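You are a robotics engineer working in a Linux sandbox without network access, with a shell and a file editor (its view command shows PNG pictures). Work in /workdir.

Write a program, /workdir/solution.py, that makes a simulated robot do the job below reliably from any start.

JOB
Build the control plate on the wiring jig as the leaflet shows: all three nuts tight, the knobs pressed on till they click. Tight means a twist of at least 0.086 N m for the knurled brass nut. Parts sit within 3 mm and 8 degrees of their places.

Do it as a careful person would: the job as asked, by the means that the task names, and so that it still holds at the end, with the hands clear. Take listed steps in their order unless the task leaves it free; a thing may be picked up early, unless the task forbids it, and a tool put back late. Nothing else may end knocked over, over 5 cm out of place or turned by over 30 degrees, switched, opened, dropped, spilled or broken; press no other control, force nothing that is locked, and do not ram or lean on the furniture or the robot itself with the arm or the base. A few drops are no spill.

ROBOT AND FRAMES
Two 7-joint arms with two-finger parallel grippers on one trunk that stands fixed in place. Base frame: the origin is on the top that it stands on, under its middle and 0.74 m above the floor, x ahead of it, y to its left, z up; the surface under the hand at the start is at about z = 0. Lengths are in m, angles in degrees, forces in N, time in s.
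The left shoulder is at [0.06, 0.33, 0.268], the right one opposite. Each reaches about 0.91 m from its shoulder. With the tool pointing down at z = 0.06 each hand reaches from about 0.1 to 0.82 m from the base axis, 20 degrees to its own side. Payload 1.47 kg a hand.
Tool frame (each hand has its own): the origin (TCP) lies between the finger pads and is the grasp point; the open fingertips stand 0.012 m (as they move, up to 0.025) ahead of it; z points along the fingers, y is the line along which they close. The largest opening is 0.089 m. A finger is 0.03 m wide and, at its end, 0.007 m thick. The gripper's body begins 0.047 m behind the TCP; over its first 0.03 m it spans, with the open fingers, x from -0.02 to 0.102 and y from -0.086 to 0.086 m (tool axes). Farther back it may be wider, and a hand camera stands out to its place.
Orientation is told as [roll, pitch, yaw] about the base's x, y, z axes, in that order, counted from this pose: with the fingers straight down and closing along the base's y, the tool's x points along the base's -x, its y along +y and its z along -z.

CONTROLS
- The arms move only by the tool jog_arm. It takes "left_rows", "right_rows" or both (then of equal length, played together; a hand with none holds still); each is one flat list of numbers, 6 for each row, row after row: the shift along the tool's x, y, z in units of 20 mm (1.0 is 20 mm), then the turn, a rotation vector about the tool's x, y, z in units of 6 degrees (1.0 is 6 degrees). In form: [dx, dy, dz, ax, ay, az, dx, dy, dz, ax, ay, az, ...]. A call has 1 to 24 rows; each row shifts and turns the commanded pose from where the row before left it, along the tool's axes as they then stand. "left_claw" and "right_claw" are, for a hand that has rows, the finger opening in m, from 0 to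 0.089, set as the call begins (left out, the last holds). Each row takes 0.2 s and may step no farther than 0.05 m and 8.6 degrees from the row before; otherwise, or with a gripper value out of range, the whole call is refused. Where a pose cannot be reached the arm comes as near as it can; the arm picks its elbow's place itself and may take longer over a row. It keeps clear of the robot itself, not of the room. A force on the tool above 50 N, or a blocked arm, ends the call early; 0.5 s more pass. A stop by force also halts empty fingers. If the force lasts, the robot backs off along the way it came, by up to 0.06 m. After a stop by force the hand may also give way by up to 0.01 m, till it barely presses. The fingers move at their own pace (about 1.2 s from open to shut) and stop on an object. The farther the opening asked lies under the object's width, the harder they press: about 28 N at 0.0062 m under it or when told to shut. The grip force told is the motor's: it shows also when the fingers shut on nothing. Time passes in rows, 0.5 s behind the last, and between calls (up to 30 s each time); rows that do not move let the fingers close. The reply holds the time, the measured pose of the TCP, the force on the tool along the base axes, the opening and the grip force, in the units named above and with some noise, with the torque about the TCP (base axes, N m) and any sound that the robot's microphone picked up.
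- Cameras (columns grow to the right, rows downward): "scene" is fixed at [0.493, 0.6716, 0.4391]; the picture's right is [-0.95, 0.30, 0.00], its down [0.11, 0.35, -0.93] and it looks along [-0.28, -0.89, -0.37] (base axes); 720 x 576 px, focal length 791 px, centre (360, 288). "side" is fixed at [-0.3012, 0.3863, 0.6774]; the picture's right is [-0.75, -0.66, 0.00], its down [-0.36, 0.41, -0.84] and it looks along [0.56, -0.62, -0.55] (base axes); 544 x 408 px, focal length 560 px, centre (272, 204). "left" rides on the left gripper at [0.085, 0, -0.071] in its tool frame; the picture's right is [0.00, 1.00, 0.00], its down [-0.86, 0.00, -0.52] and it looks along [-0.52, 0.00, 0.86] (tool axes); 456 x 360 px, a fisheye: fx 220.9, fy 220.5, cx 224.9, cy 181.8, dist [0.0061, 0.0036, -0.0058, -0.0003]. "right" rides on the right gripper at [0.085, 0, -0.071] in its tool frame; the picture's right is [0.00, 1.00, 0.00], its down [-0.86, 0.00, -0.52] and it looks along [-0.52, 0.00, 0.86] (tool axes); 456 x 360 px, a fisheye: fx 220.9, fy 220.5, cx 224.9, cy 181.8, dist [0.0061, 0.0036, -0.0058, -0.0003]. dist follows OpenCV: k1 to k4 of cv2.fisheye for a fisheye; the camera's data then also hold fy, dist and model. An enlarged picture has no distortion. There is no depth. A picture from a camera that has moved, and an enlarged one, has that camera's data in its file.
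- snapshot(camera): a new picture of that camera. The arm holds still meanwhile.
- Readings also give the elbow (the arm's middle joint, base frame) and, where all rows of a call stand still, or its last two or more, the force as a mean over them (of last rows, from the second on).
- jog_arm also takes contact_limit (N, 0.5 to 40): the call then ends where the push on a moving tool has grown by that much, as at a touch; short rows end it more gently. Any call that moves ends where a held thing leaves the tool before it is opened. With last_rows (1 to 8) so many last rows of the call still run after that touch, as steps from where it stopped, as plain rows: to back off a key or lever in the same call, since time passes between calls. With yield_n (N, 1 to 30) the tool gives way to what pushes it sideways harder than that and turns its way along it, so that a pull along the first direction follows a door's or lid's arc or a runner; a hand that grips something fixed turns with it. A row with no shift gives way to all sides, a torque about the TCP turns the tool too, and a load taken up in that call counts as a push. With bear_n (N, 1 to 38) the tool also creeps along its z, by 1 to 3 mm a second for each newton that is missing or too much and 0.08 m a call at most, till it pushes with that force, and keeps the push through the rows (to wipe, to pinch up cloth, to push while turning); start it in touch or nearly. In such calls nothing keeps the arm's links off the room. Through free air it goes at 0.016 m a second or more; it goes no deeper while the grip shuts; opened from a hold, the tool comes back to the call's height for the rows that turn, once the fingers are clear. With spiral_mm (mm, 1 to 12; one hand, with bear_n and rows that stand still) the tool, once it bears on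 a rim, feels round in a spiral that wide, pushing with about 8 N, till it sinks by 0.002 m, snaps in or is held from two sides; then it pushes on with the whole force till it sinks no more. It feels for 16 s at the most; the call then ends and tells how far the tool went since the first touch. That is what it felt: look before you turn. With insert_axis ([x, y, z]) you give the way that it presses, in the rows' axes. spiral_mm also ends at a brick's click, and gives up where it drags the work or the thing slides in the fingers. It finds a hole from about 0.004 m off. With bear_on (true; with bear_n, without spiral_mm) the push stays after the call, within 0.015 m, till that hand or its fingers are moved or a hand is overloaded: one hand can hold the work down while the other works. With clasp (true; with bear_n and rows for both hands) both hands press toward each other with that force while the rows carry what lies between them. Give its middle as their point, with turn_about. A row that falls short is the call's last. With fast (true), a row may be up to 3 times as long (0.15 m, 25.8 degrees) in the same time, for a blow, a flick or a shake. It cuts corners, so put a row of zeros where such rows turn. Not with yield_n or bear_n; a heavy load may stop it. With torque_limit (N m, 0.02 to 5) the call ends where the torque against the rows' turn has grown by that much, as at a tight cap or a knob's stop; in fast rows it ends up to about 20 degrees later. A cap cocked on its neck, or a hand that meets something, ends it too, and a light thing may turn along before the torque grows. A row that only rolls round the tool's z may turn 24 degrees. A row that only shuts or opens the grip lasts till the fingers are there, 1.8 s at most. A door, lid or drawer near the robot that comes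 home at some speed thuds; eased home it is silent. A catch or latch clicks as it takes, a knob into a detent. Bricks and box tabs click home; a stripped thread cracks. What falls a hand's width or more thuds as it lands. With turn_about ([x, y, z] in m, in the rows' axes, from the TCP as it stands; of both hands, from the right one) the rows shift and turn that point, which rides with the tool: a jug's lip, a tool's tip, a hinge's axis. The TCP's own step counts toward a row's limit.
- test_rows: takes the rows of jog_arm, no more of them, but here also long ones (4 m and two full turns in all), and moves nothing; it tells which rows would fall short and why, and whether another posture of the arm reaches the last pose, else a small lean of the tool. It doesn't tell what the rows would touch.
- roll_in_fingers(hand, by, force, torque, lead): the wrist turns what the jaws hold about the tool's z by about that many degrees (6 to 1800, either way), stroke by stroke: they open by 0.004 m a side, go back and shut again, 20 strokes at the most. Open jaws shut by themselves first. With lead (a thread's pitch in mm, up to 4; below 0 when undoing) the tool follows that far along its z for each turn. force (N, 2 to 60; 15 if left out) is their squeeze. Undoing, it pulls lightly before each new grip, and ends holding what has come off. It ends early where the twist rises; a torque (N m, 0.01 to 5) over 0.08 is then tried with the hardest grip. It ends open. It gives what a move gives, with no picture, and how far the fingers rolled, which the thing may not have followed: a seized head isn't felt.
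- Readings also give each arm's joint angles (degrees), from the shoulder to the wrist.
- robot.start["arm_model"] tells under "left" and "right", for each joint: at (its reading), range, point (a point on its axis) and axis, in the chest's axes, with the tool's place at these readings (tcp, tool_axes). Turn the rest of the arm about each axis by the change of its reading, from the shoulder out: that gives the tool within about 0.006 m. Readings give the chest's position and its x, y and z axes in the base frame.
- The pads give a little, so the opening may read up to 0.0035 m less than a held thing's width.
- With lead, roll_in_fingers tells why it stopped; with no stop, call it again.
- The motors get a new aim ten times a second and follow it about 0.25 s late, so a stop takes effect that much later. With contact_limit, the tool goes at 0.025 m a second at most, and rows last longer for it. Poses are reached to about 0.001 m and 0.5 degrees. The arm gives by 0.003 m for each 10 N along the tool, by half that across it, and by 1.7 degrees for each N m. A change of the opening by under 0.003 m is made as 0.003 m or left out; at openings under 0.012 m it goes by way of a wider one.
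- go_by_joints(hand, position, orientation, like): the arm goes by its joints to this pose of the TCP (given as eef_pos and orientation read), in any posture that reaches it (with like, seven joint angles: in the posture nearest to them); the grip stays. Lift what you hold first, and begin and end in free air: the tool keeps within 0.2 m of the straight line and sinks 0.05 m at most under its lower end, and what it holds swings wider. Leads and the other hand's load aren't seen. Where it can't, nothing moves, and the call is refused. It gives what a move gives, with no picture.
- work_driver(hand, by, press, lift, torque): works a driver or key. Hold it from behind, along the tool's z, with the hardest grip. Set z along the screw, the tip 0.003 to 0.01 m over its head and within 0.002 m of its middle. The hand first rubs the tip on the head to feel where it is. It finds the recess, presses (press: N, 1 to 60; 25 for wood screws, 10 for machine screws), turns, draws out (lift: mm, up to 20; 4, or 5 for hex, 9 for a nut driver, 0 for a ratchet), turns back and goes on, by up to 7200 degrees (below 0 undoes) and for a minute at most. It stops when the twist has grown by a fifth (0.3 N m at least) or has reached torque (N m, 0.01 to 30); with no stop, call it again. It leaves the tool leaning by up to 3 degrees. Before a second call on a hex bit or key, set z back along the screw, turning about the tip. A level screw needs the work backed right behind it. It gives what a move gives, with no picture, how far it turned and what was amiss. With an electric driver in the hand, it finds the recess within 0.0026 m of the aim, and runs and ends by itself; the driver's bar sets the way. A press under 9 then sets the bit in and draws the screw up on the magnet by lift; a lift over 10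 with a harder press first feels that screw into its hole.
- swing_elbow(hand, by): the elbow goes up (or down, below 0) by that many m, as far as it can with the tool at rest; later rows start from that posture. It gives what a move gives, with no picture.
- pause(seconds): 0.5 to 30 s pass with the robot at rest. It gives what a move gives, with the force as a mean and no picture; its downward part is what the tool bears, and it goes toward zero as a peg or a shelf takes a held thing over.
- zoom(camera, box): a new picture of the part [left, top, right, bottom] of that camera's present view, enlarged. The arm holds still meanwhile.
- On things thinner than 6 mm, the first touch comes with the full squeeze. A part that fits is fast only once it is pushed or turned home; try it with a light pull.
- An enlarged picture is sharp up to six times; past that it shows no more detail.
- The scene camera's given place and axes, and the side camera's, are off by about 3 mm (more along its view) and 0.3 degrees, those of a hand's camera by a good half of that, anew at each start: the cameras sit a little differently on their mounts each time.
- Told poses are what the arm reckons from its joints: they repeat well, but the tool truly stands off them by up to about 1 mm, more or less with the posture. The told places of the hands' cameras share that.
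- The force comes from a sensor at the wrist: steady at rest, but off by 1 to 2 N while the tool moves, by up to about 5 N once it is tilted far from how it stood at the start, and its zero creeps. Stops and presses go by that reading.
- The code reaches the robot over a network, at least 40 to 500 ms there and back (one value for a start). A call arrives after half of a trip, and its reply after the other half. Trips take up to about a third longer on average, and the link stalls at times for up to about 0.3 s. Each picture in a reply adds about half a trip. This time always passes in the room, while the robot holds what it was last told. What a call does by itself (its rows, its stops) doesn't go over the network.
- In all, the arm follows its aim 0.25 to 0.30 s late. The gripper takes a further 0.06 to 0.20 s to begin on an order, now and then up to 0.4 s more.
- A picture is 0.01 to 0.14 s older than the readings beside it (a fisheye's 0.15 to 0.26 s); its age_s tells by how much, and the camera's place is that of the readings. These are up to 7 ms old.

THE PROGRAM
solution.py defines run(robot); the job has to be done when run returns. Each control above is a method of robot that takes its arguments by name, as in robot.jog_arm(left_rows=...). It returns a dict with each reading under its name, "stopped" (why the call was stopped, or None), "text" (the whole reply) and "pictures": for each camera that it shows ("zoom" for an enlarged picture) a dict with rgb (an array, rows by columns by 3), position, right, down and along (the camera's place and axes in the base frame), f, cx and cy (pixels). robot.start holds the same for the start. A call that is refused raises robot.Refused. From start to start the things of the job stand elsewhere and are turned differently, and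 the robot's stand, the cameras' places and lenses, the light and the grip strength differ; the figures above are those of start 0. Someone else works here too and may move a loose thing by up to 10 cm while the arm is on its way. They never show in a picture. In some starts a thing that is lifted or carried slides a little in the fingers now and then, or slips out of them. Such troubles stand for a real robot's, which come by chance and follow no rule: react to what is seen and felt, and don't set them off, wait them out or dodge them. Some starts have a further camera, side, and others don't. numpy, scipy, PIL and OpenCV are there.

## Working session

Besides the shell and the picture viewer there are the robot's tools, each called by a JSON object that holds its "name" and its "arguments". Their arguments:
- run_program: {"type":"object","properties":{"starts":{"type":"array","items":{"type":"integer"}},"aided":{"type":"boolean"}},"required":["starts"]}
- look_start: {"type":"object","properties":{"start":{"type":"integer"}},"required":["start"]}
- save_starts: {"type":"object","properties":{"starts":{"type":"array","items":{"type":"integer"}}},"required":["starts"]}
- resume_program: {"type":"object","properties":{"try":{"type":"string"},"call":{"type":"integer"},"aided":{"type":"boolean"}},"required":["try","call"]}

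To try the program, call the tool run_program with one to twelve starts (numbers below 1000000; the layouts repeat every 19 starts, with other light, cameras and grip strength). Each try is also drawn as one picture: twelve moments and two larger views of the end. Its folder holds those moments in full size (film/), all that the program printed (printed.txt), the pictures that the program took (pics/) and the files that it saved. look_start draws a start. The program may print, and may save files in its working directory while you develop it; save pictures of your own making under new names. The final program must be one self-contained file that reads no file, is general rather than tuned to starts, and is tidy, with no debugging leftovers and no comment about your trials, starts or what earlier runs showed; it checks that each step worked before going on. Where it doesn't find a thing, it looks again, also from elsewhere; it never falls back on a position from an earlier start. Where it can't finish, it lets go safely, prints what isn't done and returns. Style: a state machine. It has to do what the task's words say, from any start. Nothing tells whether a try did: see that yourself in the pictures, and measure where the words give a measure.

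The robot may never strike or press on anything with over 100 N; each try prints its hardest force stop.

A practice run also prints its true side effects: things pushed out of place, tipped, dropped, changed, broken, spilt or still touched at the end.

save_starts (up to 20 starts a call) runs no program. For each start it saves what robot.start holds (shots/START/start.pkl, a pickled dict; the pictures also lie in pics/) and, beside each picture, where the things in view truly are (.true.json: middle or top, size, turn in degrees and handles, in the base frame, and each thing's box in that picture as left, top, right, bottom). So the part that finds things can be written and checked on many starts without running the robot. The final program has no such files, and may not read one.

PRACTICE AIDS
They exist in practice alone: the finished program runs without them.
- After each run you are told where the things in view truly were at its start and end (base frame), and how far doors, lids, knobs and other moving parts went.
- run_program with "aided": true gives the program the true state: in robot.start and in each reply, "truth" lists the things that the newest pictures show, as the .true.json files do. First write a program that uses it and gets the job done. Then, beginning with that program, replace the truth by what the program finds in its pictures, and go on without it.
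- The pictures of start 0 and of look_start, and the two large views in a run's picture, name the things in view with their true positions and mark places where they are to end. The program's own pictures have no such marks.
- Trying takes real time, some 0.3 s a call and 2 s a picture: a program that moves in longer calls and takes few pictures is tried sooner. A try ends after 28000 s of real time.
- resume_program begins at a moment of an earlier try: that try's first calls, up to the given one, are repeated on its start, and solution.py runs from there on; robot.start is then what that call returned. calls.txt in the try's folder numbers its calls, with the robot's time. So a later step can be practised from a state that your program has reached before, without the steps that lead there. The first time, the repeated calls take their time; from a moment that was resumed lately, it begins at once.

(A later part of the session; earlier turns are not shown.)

```bash
cd /workdir && sed -n 1,560p solution.py
```

```text
"""Builds the control plate on the wiring jig: pots, plate, nuts, knobs.

The left hand does the assembly and finds everything with its own camera; the
right hand only fetches what the left cannot reach.  Lengths are in mm, angles
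in degrees, forces in N, all in the base frame unless a name says otherwise.
"""
from dataclasses import dataclass, field, replace
from functools import cached_property, lru_cache
from itertools import chain, product

import cv2
import numpy as np
from scipy.ndimage import binary_fill_holes, minimum_filter1d
from scipy.spatial.transform import Rotation

UP = np.array([0.0, 0.0, 1.0])


class Trouble(Exception):
    """A step did not work out; the state machine decides what comes next."""


def turn(axis, degrees):
    return Rotation.from_euler(axis, degrees, degrees=True).as_matrix()


def swivel(vector):
    """The rotation matrix of a rotation vector in radians."""
    return Rotation.from_rotvec(vector).as_matrix()


def bearing(vector):
    return float(np.degrees(np.arctan2(vector[1], vector[0])))


def level(degrees):
    """The level unit vector with this bearing."""
    return np.array([np.cos(np.radians(degrees)), np.sin(np.radians(degrees)), 0.0])


def wrap(degrees, period=360.0):
    return (degrees + period / 2) % period - period / 2


def apart(a, b):
    """The distance of two points, seen from above."""
    return float(np.hypot(a[0] - b[0], a[1] - b[1]))


def at_height(point, z):
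    return np.array([point[0], point[1], z], float)


def along_ray(eye, point, z):
    """The point at height z that looks, from the eye, to be where this one is."""
    return eye + (point - eye) * (z - eye[2]) / (point[2] - eye[2])


# ------------------------------------------------------------------ the arms

SHOULDER = {"left": np.array([60.0, 330.0, 268.0]), "right": np.array([60.0, -330.0, 268.0])}
FINGERS_DOWN = np.diag([-1.0, 1.0, -1.0])
CAMERA_PLACE = np.array([85.0, 0.0, -71.0])
GIVE = np.array([0.15, 0.15, 0.3])      # mm by which the arm yields to a newton, across and along the fingers
STILL = np.zeros(6)             # a row that does not move
TIP = 25.4                      # how far the fingertips stand ahead of the TCP when nearly shut


def tip_ahead(opening):
    return float(np.interp(opening, [0, 10, 20, 30, 40, 60, 89], [24.7, 25.3, 25.5, 25.1, 24.5, 21.5, 12.4]))


@dataclass
class Pose:
    """A TCP pose with level jaws: the yaw, then a tilt about the closing line."""
    p: np.ndarray
    yaw: float
    tilt: float = 0.0

    @property
    def R(self):
        return turn("z", self.yaw) @ turn("y", self.tilt) @ FINGERS_DOWN

    def shifted(self, by):
        return replace(self, p=self.p + by)

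    def at_height(self, z):
        return replace(self, p=at_height(self.p, z))

    @staticmethod
    def placing(tool_point, point, yaw, tilt=0.0):
        """The pose that puts a point given in tool axes at a point of the room."""
        pose = Pose(np.asarray(point, float), yaw, tilt)
        return pose.shifted(-pose.R @ tool_point)


class Arm:
    """One arm with its gripper and camera; it keeps track of the commanded pose."""

    def __init__(self, robot, name, readings):
        self.robot, self.name, self.readings = robot, name, readings
        self.shoulder = SHOULDER[name]
        camera = robot.start["pictures"][name]
        self.lens = {key: camera[key] for key in ("f", "cx", "cy", "dist")}
        self.view_size = np.array(camera["rgb"].shape[1::-1], float)
        self.camera_place = (1000 * np.array(camera["position"]) - self.p) @ self.R
        self.camera_axes = np.array([camera[axis] for axis in ("right", "down", "along")]) @ self.R
        self.mount = np.zeros(6)    # camera's error: shift (mm) and turn (rad) in its own axes
        self.heard = []
        self.resync()

    def read(self, what):
        return np.array(self.readings[f"{self.name}_{what}"], float)

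    @property
    def p(self):
        return 1000 * self.read("eef_pos")

    @property
    def R(self):
        return turn("xyz", self.read("orientation")) @ FINGERS_DOWN

    @property
    def opening(self):
        return 1000 * float(self.read("width"))

    @property
    def squeezing(self):
        return float(self.read("finger_force")) > 8 and self.opening > 2.5

    @property
    def pose(self):
        """The commanded pose, its yaw counted the way that the wrist is wound."""
        p, R = self.aim
        yaw = bearing(R[:, 1]) - 90
        wrist = self.read("joint angles")[6] * (1 if self.name == "left" else -1)
        wound = bearing(p - self.shoulder) + 180 + wrist
        tilt = np.degrees(np.arctan2(R[2, 0], -R[2, 2]))
        return Pose(p.copy(), wound + wrap(yaw - wound), float(tilt))

    def resync(self):
        self.aim = (self.p, self.R)

    def call(self, control, **arguments):
        """Runs a control that moves this arm; returns the reply."""
        reply = getattr(self.robot, control)(**arguments)
        self.readings.update(reply)
        self.heard += [line for line in reply["text"].splitlines() if line.startswith("heard")]
        return reply

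    def winding(self, pose):
        """The pose's yaw from the arm's heading; the wrist allows 5 to 355."""
        return (pose.yaw - bearing(pose.p - self.shoulder)) % 360

    def path(self, poses, step, turn_step=7.0):
        """Small steps through the poses, turning the way that the wrist allows."""
        steps, last = [], self.pose
        for pose in poses:
            yaw = bearing(pose.p - self.shoulder) + self.winding(pose)
            angle = np.hypot(yaw - last.yaw, pose.tilt - last.tilt)
            count = int(np.ceil(max(np.linalg.norm(pose.p - last.p) / step, angle / turn_step, 1)))
            steps += [Pose(last.p + k * (pose.p - last.p), last.yaw + k * (yaw - last.yaw),
                           last.tilt + k * (pose.tilt - last.tilt)) for k in np.arange(1, count + 1) / count]
            last = steps[-1]
        return steps

    def rows(self, steps):
        rows, (p, R) = [], self.aim
        for pose in steps:
            spin = Rotation.from_matrix(R.T @ pose.R).as_rotvec(degrees=True)
            rows.append(np.r_[R.T @ (pose.p - p) / 20, spin / 6])
            p, R = pose.p, pose.R
        return rows

    def shifts(self, way, step):
        """Rows that shift the tool this way without turning it."""
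        count = max(1, int(np.ceil(np.linalg.norm(way) / step)))
        return [np.r_[self.aim[1].T @ way / count / 20, 0, 0, 0]] * count

    def astray(self, mm, degrees):
        """Whether the tool is farther than this from the commanded pose."""
        p, R = self.aim
        return np.linalg.norm(p - self.p) > mm or np.degrees(Rotation.from_matrix(R.T @ self.R).magnitude()) > degrees

    def may_reach(self, pose):
        """A quick guess whether the pose is within the arm's span and the wrist's range."""
        flange = pose.p - 247 * pose.R[:, 2]
        outward = level(bearing(flange - self.shoulder))
        across = outward - pose.R[:, 2] * (outward @ pose.R[:, 2])
        wrist = flange - 76 * across / max(np.linalg.norm(across), 1e-6) - self.shoulder
        return 125 < np.hypot(*wrist[:2]) and np.linalg.norm(wrist) < 640 and 15 < self.winding(pose) < 345

    def reaches(self, *poses):
        """Whether the arm can go through these poses, clear of the robot itself."""
        rows = self.rows(self.path(poses, 400, 60))
        try:
            reply = self.robot.test_rows(**{f"{self.name}_rows": np.ravel(rows).tolist()})
        except self.robot.Refused:
            return False
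        return reply["text"].startswith("every row is in reach")

    def jog(self, rows, opening=None, **options):
        """Plays up to 24 rows; returns why they were stopped, or None."""
        if opening is not None:
            options[f"{self.name}_claw"] = opening / 1000
        stop = self.call("jog_arm", **{f"{self.name}_rows": np.ravel(rows).tolist()}, **options)["stopped"]
        start, R = self.aim
        p = start
        for row in rows:
            p, R = p + 20 * R @ row[:3], R @ swivel(np.radians(6 * row[3:]))
        if stop and "on the row's line" in stop:
            way = (p - start) / max(np.linalg.norm(p - start), 1e-9)
            p = start + way * (way @ (self.p - start))
        self.aim = (p, R)
        if stop and "on the row's line" not in stop:
            self.resync()
        return stop

    def move(self, *poses, step=36.0, opening=None):
        """Goes through the poses in free air."""
        steps, mends = self.path(poses, step), 0
        while steps:
            stop = self.jog(self.rows(steps[:23]) + [STILL], opening)
            steps = steps[23:]
            if stop or self.astray(12, 4) or mends == 3 and self.astray(3.5, 1.5):
                self.resync()
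                raise Trouble(f"the {self.name} arm was stopped: {stop or 'it fell short'}")
            if self.astray(1.8, 0.7):
                self.resync()
                mends += not steps
                steps = self.path(steps[:1] or poses[-1:], step) + steps[1:] if mends <= 3 else []

    def strive(self, *poses):
        """Goes toward each pose in turn, a little at a time, as far as the arm can."""
        for pose in poses:
            for _ in range(12):
                steps = self.path([pose], 30)
                self.jog(self.rows(steps[:6]) + [STILL])
                self.resync()
                if len(steps) <= 6:
                    break

    @property
    def contorted(self):
        """Whether the wrist has flipped over, which takes away the usual range of its winding."""
        joints = self.read("joint angles")
        return joints[5] < 0 or abs(joints[4]) > 100

    def take_plain_posture(self, pose):
        """Goes by the joints to an upright pose high over the table, with the wrist unflipped.

        The left elbow stands up; the right one leans inward, away from the wall.
        """
        heading, wrist = bearing(pose.p - self.shoulder), self.winding(pose) - 180
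        like = {"left": [-heading, -14, 0, 107, 0, 87, wrist],
                "right": [heading - 60, -24, 47, 106, 17, 90, -wrist - 16]}[self.name]
        try:
            self.call("go_by_joints", hand=self.name, position=(pose.p / 1000).tolist(),
                      orientation=[0, 0, wrap(pose.yaw)], like=like)
        except self.robot.Refused as refusal:
            print(f"The {self.name} arm keeps its posture: {refusal}")
        self.resync()

    def grip(self, opening):
        self.jog([STILL], opening)

    def look(self, points):
        """An enlarged picture that takes in these points of the room, once the arm is at rest."""
        self.call("pause", seconds=0.5)
        q = ((np.asarray(points, float) - self.p) @ self.R - self.camera_place) @ self.camera_axes.T
        off_axis = np.maximum(np.hypot(q[:, 0], q[:, 1]), 1e-9)
        angle = np.arctan2(off_axis, q[:, 2])
        radius = angle * (1 + np.polyval(np.r_[self.lens["dist"][::-1], 0], angle ** 2))
        pixels = [self.lens["cx"], self.lens["cy"]] + self.lens["f"] * q[:, :2] * (radius / off_axis)[:, None]
        size = self.view_size
        half = np.clip(np.ptp(pixels, axis=0).max() / 2, size[0] / 12, size[1] / 2)
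        middle = np.clip((pixels.min(0) + pixels.max(0)) / 2, half, size - half)
        reply = self.robot.zoom(camera=self.name, box=np.r_[middle - half, middle + half].tolist())
        return Picture(reply["pictures"]["zoom"], self)

    def look_at(self, point, radius):
        return self.look(np.asarray(point) + radius * np.r_[np.eye(3), -np.eye(3)])

    def settle(self, pose, within=0.3, tries=5):
        """Goes to the pose and trims away what the joints' friction leaves of the way."""
        aim = pose
        for _ in range(tries):
            self.move(aim)
            miss = self.p - pose.p
            if np.hypot(*miss[:2]) < within:
                break
            aim = aim.shifted(-0.6 * miss)

    def feel(self, way, limit=3.0, step=2.5):
        """Goes this way slowly; tells whether it touched something."""
        rows = self.shifts(way, step)
        for first in range(0, len(rows), 24):
            stop = self.jog(rows[first:first + 24], contact_limit=limit)
            if stop and "as much as was asked" not in stop:
                raise Trouble(f"the {self.name} arm was stopped: {stop}")
            if stop:
                return True
        return False

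    def bear(self, force, **options):
        """Pushes along the fingers with this force; with spiral_mm it feels for a hole meanwhile."""
        self.jog([STILL] * 3, bear_n=force, **options)
        self.resync()

    def push(self, forces, done):
        """From a touch, presses straight down with each force in turn till done() holds, and lets off again.

        Each step also steers out the sideways force that comes of the arm's give.
        """
        touch = self.aim[0]
        for force in forces:
            if done():
                break
            miss = force * UP - self.read("force")
            stop = self.jog(self.shifts(-np.clip(GIVE * miss, -2, 2), 2) + [STILL] * 2)
            if stop:
                break
        self.jog(self.shifts(touch + 3 * UP - self.aim[0], 4) + [STILL])

    def twist(self, degrees, step, **options):
        """Rolls the tool about the fingers' line; tells whether a torque stopped it."""
        count = max(1, int(np.ceil(abs(degrees) / step)))
        stop = self.jog([np.array([0, 0, 0, 0, 0, degrees / count / 6])] * count + [STILL], **options)
        if stop and "torque" not in stop:
            raise Trouble(f"the {self.name} arm was stopped: {stop}")
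        return bool(stop)

    def rise(self, height):
        """Goes straight up from wherever the tool is, also out of a push."""
        self.jog(self.shifts(height * UP, max(10, height / 20)) + [STILL])
        if self.astray(1.8, 0.7):
            self.resync()

    def in_hand(self, body):
        """A body of the room, told in the tool's axes."""
        return Body(body.shape, (body.p - self.p) @ self.R, self.R.T @ body.R)

    def in_room(self, held):
        return Body(held.shape, self.p + self.R @ held.p, self.R @ held.R)


# ------------------------------------------------------------------ the parts' shapes

PITCH = 45.0                    # from pocket to pocket, and from hole to hole
JIG_TOP, POCKET_FLOOR = 22.0, 13.0
POT_FACE, BUSHING_TOP, SHAFT_TOP = 13.7, 23.5, 33.5     # above the pot's bottom
PLATE_THICK, REST_TOP = 2.3, 14.1
NUT_HEIGHT, NUT_ON_PEG, BOARD_TOP = 6.0, 21.0, 14.0
KNOB_RADIUS, KNOB_HEIGHT = 9.35, 18.0
PLATE_DOWN = POCKET_FLOOR + POT_FACE
NUT_DOWN, NUT_LANDED = 29.3, 34.5           # heights of a nut's bottom: tight, and on the first thread
KNOB_DOWN, KNOB_LANDED = 37.0, 38.2         # heights of a knob's bottom: clicked, and just put on
SKIN = 0.15                     # how deep a line of sight may graze a solid
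SLOTS = (0, -1, 1)              # the pockets, in pitches from the middle one


def corners(half_x, half_y, bottom, top):
    return np.array(list(product((-half_x, half_x), (-half_y, half_y), (bottom, top))), float)


def ring(radius, z, centre=(0, 0), arc=(0, 360), count=32):
    """Points on a level circle, each with its tangent."""
    a = np.radians(arc[0] + (np.arange(count) + 0.5) * (arc[1] - arc[0]) / count)
    c, s = np.cos(a), np.sin(a)
    return np.c_[centre[0] + radius * c, centre[1] + radius * s, z + 0 * a, -s, c, 0 * a]


def line(a, b, count=8):
    a, b = np.array(a, float), np.array(b, float)
    along = (np.arange(count)[:, None] + 0.5) / count
    return np.c_[a + along * (b - a), np.tile((b - a) / np.linalg.norm(b - a), (count, 1))]


def enters_box(start, way, low, high):
    """Whether each ray passes through the box."""
    way = np.where(abs(way) < 1e-9, 1e-9, way)
    t0, t1 = (np.array(low) - start) / way, (np.array(high) - start) / way
    return np.maximum(np.minimum(t0, t1).max(1), 0) < np.maximum(t0, t1).min(1)


def enters_cylinder(start, way, radius, bottom, top):
    rise = np.where(abs(way[:, 2]) < 1e-9, 1e-9, way[:, 2])
    t0, t1 = (bottom - start[:, 2]) / rise, (top - start[:, 2]) / rise
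    first, last = np.maximum(np.minimum(t0, t1), 0), np.maximum(t0, t1)
    nearest = -(start[:, :2] * way[:, :2]).sum(1) / np.maximum((way[:, :2] ** 2).sum(1), 1e-9)
    closest = start[:, :2] + np.clip(nearest, first, last)[:, None] * way[:, :2]
    return (first < last) & (np.hypot(*closest.T) < radius)


def flanks(band, eye):
    """The two contour lines of a band (radius, z, radius, z) about the z axis, seen from the eye."""
    r0, z0, r1, z1 = band
    cosine = (r0 + (r1 - r0) / (z1 - z0) * (eye[2] - z0)) / max(np.hypot(*eye[:2]), 1e-6)
    if abs(cosine) > 0.9:
        return []
    count = int(np.ceil(np.hypot(r1 - r0, z1 - z0) / 1.4))
    ways = [level(bearing(eye) + side * np.degrees(np.arccos(cosine))) for side in (-1, 1)]
    return [line(at_height(r0 * way, z0), at_height(r1 * way, z1), count) for way in ways]


@dataclass(eq=False)
class Shape:
    """The edges of a part in its own axes, and the solids that it is made of."""
    edges: list = field(default_factory=list)
    bands: list = field(default_factory=list)           # round walls, seen by their contours
    cylinders: list = field(default_factory=list)       # radius, bottom, top, about the z axis
    boxes: list = field(default_factory=list)           # low corner, high corner

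    @cached_property
    def hull(self):
        """Points on the outside of the solids."""
        rims = [ring(radius, z, count=24)[:, :3] for radius, *ends in self.cylinders for z in ends]
        grids = [list(product(*[np.linspace(a, b, int(np.ceil((b - a) / 8)) + 1) for a, b in zip(*box)]))
                 for box in self.boxes]
        return np.concatenate(rims + grids)

    def outline(self, eye):
        """The edge points and tangents that are seen from the eye."""
        edges = np.concatenate(self.edges + [side for band in self.bands for side in flanks(band, eye)])
        seen = ~self.hides(edges[:, :3], eye, SKIN)
        return edges[seen, :3], edges[seen, 3:]

    def distance(self, points):
        """How far each point is from the solids."""
        radius, z = np.hypot(points[..., 0], points[..., 1]), points[..., 2]
        gaps = [np.hypot(np.maximum(radius - r, 0), np.maximum(np.maximum(bottom - z, z - top), 0))
                for r, bottom, top in self.cylinders]
        gaps += [np.linalg.norm(points - np.clip(points, low, high), axis=-1) for low, high in self.boxes]
        return np.min(gaps, axis=0)

    def hides(self, points, eye, skin):
        hidden = np.zeros(len(points), bool)
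        for radius, bottom, top in self.cylinders:
            hidden |= enters_cylinder(points, eye - points, radius - skin, bottom + skin, top - skin)
        for low, high in self.boxes:
            hidden |= enters_box(points, eye - points, np.add(low, skin), np.subtract(high, skin))
        return hidden


def jig_shape():
    """The origin lies on the top, in the middle pocket; the slots point along x."""
    edges = []
    for y in (-PITCH, 0, PITCH):
        edges += [ring(12.6, -0.7, (0, y), (47, 313), 24), line([24.9, y - 7.6, -0.7], [24.9, y + 7.6, -0.7], 5)]
        edges += [line([10.5, y + side, -0.7], [24, y + side, -0.7], 4) for side in (-8.65, 8.65)]
    for side in (-1, 1):
        edges += [line([38 * side, -92, 0], [38 * side, 92, 0], 24),
                  line([-32, 99.5 * side, 0], [32, 99.5 * side, 0], 10)]
        edges += [ring(3.6, 0.3, (26 * side, y), count=10) for y in (-88, 88)]
    return Shape(edges, boxes=[([-38, -99.5, -JIG_TOP], [38, 99.5, -0.7])])


def pot_shape(lugs=True):
    """The origin lies in the middle of the bottom; the lugs point along x."""
    edges = [ring(12.0, 0.2), ring(12.2, 10.0), ring(12.2, 11.5), ring(11.2, POT_FACE),
             ring(4.5, POT_FACE, count=12), ring(4.5, BUSHING_TOP, count=12), ring(2.3, SHAFT_TOP, count=10)]
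    cylinders = [(12.0, 0, 10), (12.2, 10, 11.5), (11.2, 11.5, POT_FACE),
                 (4.5, POT_FACE, BUSHING_TOP), (3.0, BUSHING_TOP, SHAFT_TOP - 0.6)]
    bands = [(12.0, 1, 12.0, 9), (4.5, 14.7, 4.5, 22.5), (3.0, 24.5, 3.0, 32)]
    if not lugs:
        return Shape(edges, bands, cylinders)
    edges += [line([10.5, y, 11.5], [16.5, y, 11.5], 5) for y in (-8, 8)] + [line([16.5, -8, 11.5], [16.5, 8, 11.5])]
    for y in (-6, 0, 6):
        edges.append(line([22, y - 1.75, 5.3], [22, y + 1.75, 5.3], 3))
        edges += [line([17, y + side, 5.3], [22, y + side, 5.3], 3) for side in (-1.75, 1.75)]
    return Shape(edges, bands, cylinders, [([0, -8, 10], [16.5, 8, 11.5]), ([14, -7.7, 4.8], [22, 7.7, 5.3])])


def rest_shape():
    """Two feet and a low spine; the origin lies between the feet's tops, and the spine runs along y."""
    edges = []
    for side in (-1, 1):
        edges += [line([-28, 61 * side, 0], [28, 61 * side, 0], 10),
                  line([8 * side, -45, -10], [8 * side, 45, -10], 14)]
        for y in (-1, 1):
            edges += [line([10 * side, 49 * y, 0], [28 * side, 49 * y, 0], 4),
                      line([28 * side, 49 * y, 0], [28 * side, 61 * y, 0], 3)]
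    feet = [([-28, y - 6, -REST_TOP], [28, y + 6, 0]) for y in (-55, 55)]
    return Shape(edges, boxes=feet + [([-8, -55, -REST_TOP], [8, 55, -10])])


def plate_shape():
    """The origin lies under the middle hole; the plate's length runs along y."""
    z = PLATE_THICK
    edges = [ring(5.0, z, (0, y), count=16) for y in (-PITCH, 0, PITCH)]
    for side in (-1, 1):
        edges += [ring(1.9, z, (0, 74 * side), count=6), ring(17, z, (0, 66 * side), (0, 180 * side), 14),
                  line([17 * side, -66, z], [17 * side, 66, z], 30)]
    return Shape(edges, boxes=[([-17, -70, 0], [17, 70, z]), ([-11, -79, 0], [11, 79, z])])


JIG, POT, POT_BODY, PLATE, REST = jig_shape(), pot_shape(), pot_shape(lugs=False), plate_shape(), rest_shape()
NUT = Shape([ring(7.97, NUT_HEIGHT), ring(4.81, NUT_HEIGHT, count=24), ring(8.1, 0), ring(4.81, 0, count=24)],
            [(8.15, 0.5, 8.15, 5.5)], [(7.9, 0, NUT_HEIGHT)])
KNOB = Shape([ring(9.15, 0), ring(3.3, 0), ring(8.8, 16.2)],
             [(KNOB_RADIUS, 0.5, KNOB_RADIUS, 13.5), (8.5, 16.35, 5.5, 17.5), (5.5, 17.5, 0.5, 18.3)],
             [(KNOB_RADIUS, 0.3, 13.5), (8.8, 0, 16.2), (5.5, 16.2, 17.5)])
STEM = Shape([ring(4.5, BUSHING_TOP, count=16), ring(2.3, SHAFT_TOP, count=12), ring(5.0, 16.2, count=16)],
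             [(4.5, 17, 4.5, 22.5), (3.0, 24.5, 3.0, 32)],
             [(4.5, 16.2, BUSHING_TOP), (3.0, BUSHING_TOP, SHAFT_TOP - 0.6)])
SHAFT = Shape([ring(2.3, SHAFT_TOP, count=16)], [(3.0, 28.5, 3.0, 32.5)], [(3.0, BUSHING_TOP, SHAFT_TOP - 0.6)])
STEM_WITH_NUT = Shape([ring(7.97, 22.6), ring(4.81, 22.6), ring(2.3, SHAFT_TOP, count=12)],
                      [(3.0, 24.5, 3.0, 32)], [(7.9, 16.6, 22.6), (3.0, BUSHING_TOP, SHAFT_TOP - 0.6)])
PEG = Shape(cylinders=[(4.5, 0, 26)])


@dataclass
class Body:
    """A shape at a place."""
    shape: Shape
    p: np.ndarray
    R: np.ndarray = field(default_factory=lambda: np.eye(3))

    @property
    def yaw(self):
        return bearing(self.R[:, 0])

    @property
    def lean(self):
        return float(np.degrees(np.arccos(np.clip(self.R[2, 2], -1, 1))))

    @property
    def hull(self):
        return self.point(self.shape.hull)

    def shifted(self, by):
        return replace(self, p=self.p + by)

    def turned(self, degrees):
        return replace(self, R=self.R @ turn("z", degrees))

    def point(self, own):
        return self.p + np.asarray(own, float) @ self.R.T

    def own(self, point):
        return (np.asarray(point, float) - self.p) @ self.R

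    def distance(self, points):
        return self.shape.distance(self.own(points))

    def hides(self, points, eye, skin=SKIN):
        return self.shape.hides(self.own(points), self.own(eye), skin)


# ------------------------------------------------------------------ pictures

def direction_maps(slope_a, slope_b, slack):
    """For each of eight directions, how clear an edge across it lies within some pixels of each pixel."""
    across = [np.linalg.norm(slope_a * np.float32(np.cos(a)) + slope_b * np.float32(np.sin(a)), axis=2)
              for a in np.arange(8) * np.pi / 8]
    disc = cv2.getStructuringElement(cv2.MORPH_ELLIPSE, (2 * int(slack / 2) + 1,) * 2)
    maps = [np.clip((across[k] - across[k - 4] - 0.008) / 0.05, 0, 1) for k in range(8)]
    return np.array([cv2.GaussianBlur(cv2.dilate(one, disc), (0, 0), max(slack / 2, 0.6)) for one in maps])
```

```bash
cd /workdir && grep -n -i "start\b\|trial\|earlier run\|debug\|todo\|try \|seen in\|was seen\|print(" solution.py | head -60
```

```text
103:        camera = robot.start["pictures"][name]
207:        start, R = self.aim
208:        p = start
212:            way = (p - start) / max(np.linalg.norm(p - start), 1e-9)
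213:            p = start + way * (way @ (self.p - start))
261:            print(f"The {self.name} arm keeps its posture: {refusal}")
379:def enters_box(start, way, low, high):
382:    t0, t1 = (np.array(low) - start) / way, (np.array(high) - start) / way
386:def enters_cylinder(start, way, radius, bottom, top):
388:    t0, t1 = (bottom - start[:, 2]) / rise, (top - start[:, 2]) / rise
390:    nearest = -(start[:, :2] * way[:, :2]).sum(1) / np.maximum((way[:, :2] ** 2).sum(1), 1e-9)
391:    closest = start[:, :2] + np.clip(nearest, first, last)[:, None] * way[:, :2]
599:        start, eye = (points - self.tcp) @ self.tool_axes, (self.eye - self.tcp) @ self.tool_axes
604:                shown &= ~enters_box(start, eye - start, [-16, y[0], -60], [16, y[1], end])
809:        return [(float(strength[row, column]), map_point(row + window[0].start, column + window[1].start, z), picture)
945:        """Where its middle is if that lies at this height, along the line on which it was seen."""
1626:        readings = dict(robot.start)
1640:                print(f"Trouble in {state.__name__}: {trouble}")
1643:        print("Not done: " + "; ".join(self.missing()) if self.missing() else "The control plate is built.")
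1725:    def lower(self, pose, start, end, seat, force, spiral):
1731:        pose = pose.shifted((start - (pose.p + pose.R @ self.held.p)[2]) * UP)
1737:        touched = arm.feel((end - start) * UP)
```

```bash
cd /workdir && cp solution.py exp/final_v2.py && sed -n 1615,1800p solution.py
```

```text
# ------------------------------------------------------------------ the job

TIGHT = 0.13                    # N m; the job asks for 0.086 at least
PATIENCE = 30                   # how many troubles are put up with; a blocked arm counts for several


class Job:
    """The state machine: each state is a method that returns the next one, or None at the end."""

    def __init__(self, robot):
        readings = dict(robot.start)
        self.robot = robot
        self.left, self.right = Arm(robot, "left", readings), Arm(robot, "right", readings)
        self.arm, self.bench = self.left, Bench()       # the other arm is parked
        self.thing = self.grasp = self.held = self.slot = self.last_survey = None
        self.tight, self.clicked = set(), set()
        self.surveys = self.troubles = 0
        self.calibrated = self.straight = self.shaken = False

    def run(self, state):
        while state is not None:
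            try:
                state = state()
            except (Trouble, self.robot.Refused) as trouble:
                print(f"Trouble in {state.__name__}: {trouble}")
                self.troubles += 8 if "blocked" in str(trouble) else 1
                state = self.recover if self.troubles < PATIENCE else self.give_up if state != self.give_up else None
        print("Not done: " + "; ".join(self.missing()) if self.missing() else "The control plate is built.")

    def missing(self):
        fitted = self.bench.fitted
        counts = (("pots not in the jig", 3 - len(fitted["pot"])), ("plate not on the pots", 1 - len(fitted["plate"])),
                  ("nuts not tight", 3 - len(self.tight)), ("knobs not clicked", 3 - len(self.clicked)))
        return [f"{count} {what}" for what, count in counts if count]

    # Helpers that the states share.

    def go(self, goal, opening=None, lowest=TRAVEL_HEIGHT):
        """Takes the working hand over everything to the goal."""
        way = find_way(self.arm, self.bench, goal, lowest=lowest)
        if way is None:
            raise Trouble(f"the {self.arm.name} hand has no way to {goal.p.round()}")
        if self.held is not None:
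            way = hugging(self.arm, self.bench, way, self.held, 9)
        self.arm.move(*way, opening=opening)

    def withdraw(self):
        """Takes the empty hand high over the table, from however tight a corner, and into its plain posture."""
        arm = self.arm
        hub = hub_pose(arm, 380, arm.winding(arm.pose))
        arm.strive(*find_way(arm, self.bench, hub) or [arm.pose.at_height(max(arm.p[2], 160)), hub])
        if arm.p[2] > 150:
            arm.take_plain_posture(hub_pose(arm, 380, 90))

    def change_arms(self):
        self.withdraw()
        park(self.arm)
        self.arm = self.right if self.arm is self.left else self.left
        self.arm.move(beside(self.arm), opening=0)
        self.withdraw()

    def over_slot(self, height, yaw):
        self.go(Pose(at_height(self.bench.pocket(self.slot, 0), height), yaw), lowest=height)

    def look_again(self):
        if not self.bench.look_again(self.thing, self.arm):
            self.bench.sought.append(self.thing)
            raise Trouble(f"the {self.thing.kind} is not at {self.thing.middle.round()}")

    def check_hold(self):
        """Skewed jaws may turn a part square as they shut, so its width is known only within limits."""
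        widths = (self.grasp.width, KINDS[self.thing.kind].width)
        if not (self.arm.squeezing and min(widths) - 4 < self.arm.opening < max(widths) + 3):
            raise Trouble(f"the fingers do not hold the {self.thing.kind}: they are {self.arm.opening:.1f} mm apart")

    def pick_up(self, height):
        """Shuts the fingers on the part, which draws it to their middle, and lifts it slowly."""
        arm, thing, grasp = self.arm, self.thing, self.grasp
        arm.grip(max(min(grasp.width, KINDS[thing.kind].width) - 10, 0))
        self.check_hold()
        self.held = arm.in_hand(thing.body)
        self.held.p[1] = (thing.body.p - grasp.pose.p) @ grasp.pose.R[:, 1]
        arm.move(arm.pose.shifted(height * UP), step=3)

    def let_go(self):
        """Opens the fingers a little and lifts them off the part."""
        self.held = None
        self.arm.grip(self.arm.opening + 9)
        self.arm.rise(20)

    def see_held(self, also):
        """Looks how the part sits in the fingers; the picture takes in these points as well.

        Returns the picture and the part, or None for a part that has slid too far to be fitted as it is.
        """
        arm, kind = self.arm, KINDS[self.thing.kind]
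        picture = arm.look(np.r_[arm.in_room(self.held).point(corners(*kind.extent)), also])
        self.check_hold()
        expected = arm.in_room(self.held)
        body, score = find_in_hand(picture, expected, kind)
        if score < 0.4:
            return picture, None
        self.held = arm.in_hand(body)
        leeway = 1 + 0.4 * min(self.thing.regrips, 3)
        slid = abs((body.p - expected.p) @ arm.R[:, 0]) > {PLATE: np.inf, POT: 3.0}.get(kind.shape, 1.8) * leeway
        unsure = kind.shape is POT and score < 0.62 / leeway
        askew = body.lean > min(3.5 * leeway, 5 if kind.shape is PLATE else 8)
        return picture, None if slid or unsure or askew else body

    def lower(self, pose, start, end, seat, force, spiral):
        """Lowers the held part along the pose's upright line, from one height of its bottom to another.

        Where it is held up above the height of its seat, it feels around for the hole.  Returns the height reached.
        """
        arm = self.arm
        pose = pose.shifted((start - (pose.p + pose.R @ self.held.p)[2]) * UP)
        if arm.p[2] > pose.p[2] + 6:
            arm.move(pose.at_height(arm.pose.p[2]))
            if arm.feel((pose.p[2] + 3 - arm.p[2]) * UP, step=4):
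                raise Trouble(f"something lies where the {self.thing.kind} is to go")
        arm.settle(pose)
        touched = arm.feel((end - start) * UP)
        if touched and arm.in_room(self.held).p[2] > seat:
            arm.bear(force, spiral_mm=spiral)
        return arm.in_room(self.held).p[2]

    def centre(self, kind, slot):
        """Shuts the fingers on a fitted pot or the plate right at its place, which slides it there."""
        arm, jig, width = self.arm, self.bench.jig, KINDS[kind].width
        tips = PLATE_DOWN + (1.5 if kind == "pot" else -1.5)
        pose = Pose(at_height(jig.point([0.2, PITCH * slot, 0]), tips + tip_ahead(width)), jig.yaw - 90)
        self.go(pose.at_height(TRAVEL_HEIGHT))
        arm.move(pose.shifted(26 * UP), opening=width + 16)
        arm.feel(-18 * UP)
        arm.settle(pose.shifted(8 * UP))
        if not arm.feel(-8 * UP):
            arm.grip(width - 3)
            arm.settle(pose)
            arm.grip(width + 9)
        arm.rise(25)

    def tamp(self, slot):
        """Feels down around a pot's shaft with the fingertips, which levels a nut that has fallen onto it askew."""
        self.go(Pose(self.bench.pocket(slot, POCKET_FLOOR + SHAFT_TOP + 18 + TIP), self.arm.pose.yaw), opening=10)
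        if self.arm.feel(-23 * UP):
            self.arm.bear(4, spiral_mm=2)
        self.arm.rise(40)

    def seated(self, kind, slot):
        """Looks from above whether a part of this kind sits at its place, and notes that down."""
        arm, bench = self.arm, self.bench
        yaw = bench.jig.yaw - 90 if kind == "plate" else arm.pose.yaw
        self.go(Pose(at_height(bench.pocket(slot, 0), TRAVEL_HEIGHT), yaw))
        if arm.opening < KINDS[kind].width + 7:
            arm.grip(KINDS[kind].width + 10)
        picture = arm.look(bench.place(kind, slot).point(1.15 * corners(*KINDS[kind].extent)))
        body = bench.find_seated(kind, slot, picture)
        if body is not None:
            bench.fitted[kind][slot] = body
        elif kind != "plate" or not bench.fitted["nut"]:
            bench.fitted[kind].pop(slot, None)
        return body is not None

    def true_up(self, kind, slot):
        """Sees to it that a pot, or the plate with its pots, has not crept toward the pockets' slots."""
        bench = self.bench
        for attempt in range(4):
            if not self.seated(kind, slot):
                raise Trouble(f"the {kind} is not at its place")
            body, place = bench.fitted[kind][slot], bench.place(kind, slot)
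            ends = (-PITCH, PITCH) if kind == "plate" else (0,)
            crept = max(apart(body.point([0, y, 0]), place.point([0, y, 0])) for y in ends)
            if crept < 1.1 + 0.3 * attempt or attempt == 3:
                return
            self.centre(kind, slot)

    # The states.

    def prepare(self):
        park(self.right)
        return self.survey

    def survey(self):
        """Photographs the table patch by patch; every other time, from other places."""
        if self.arm is not self.left:
```

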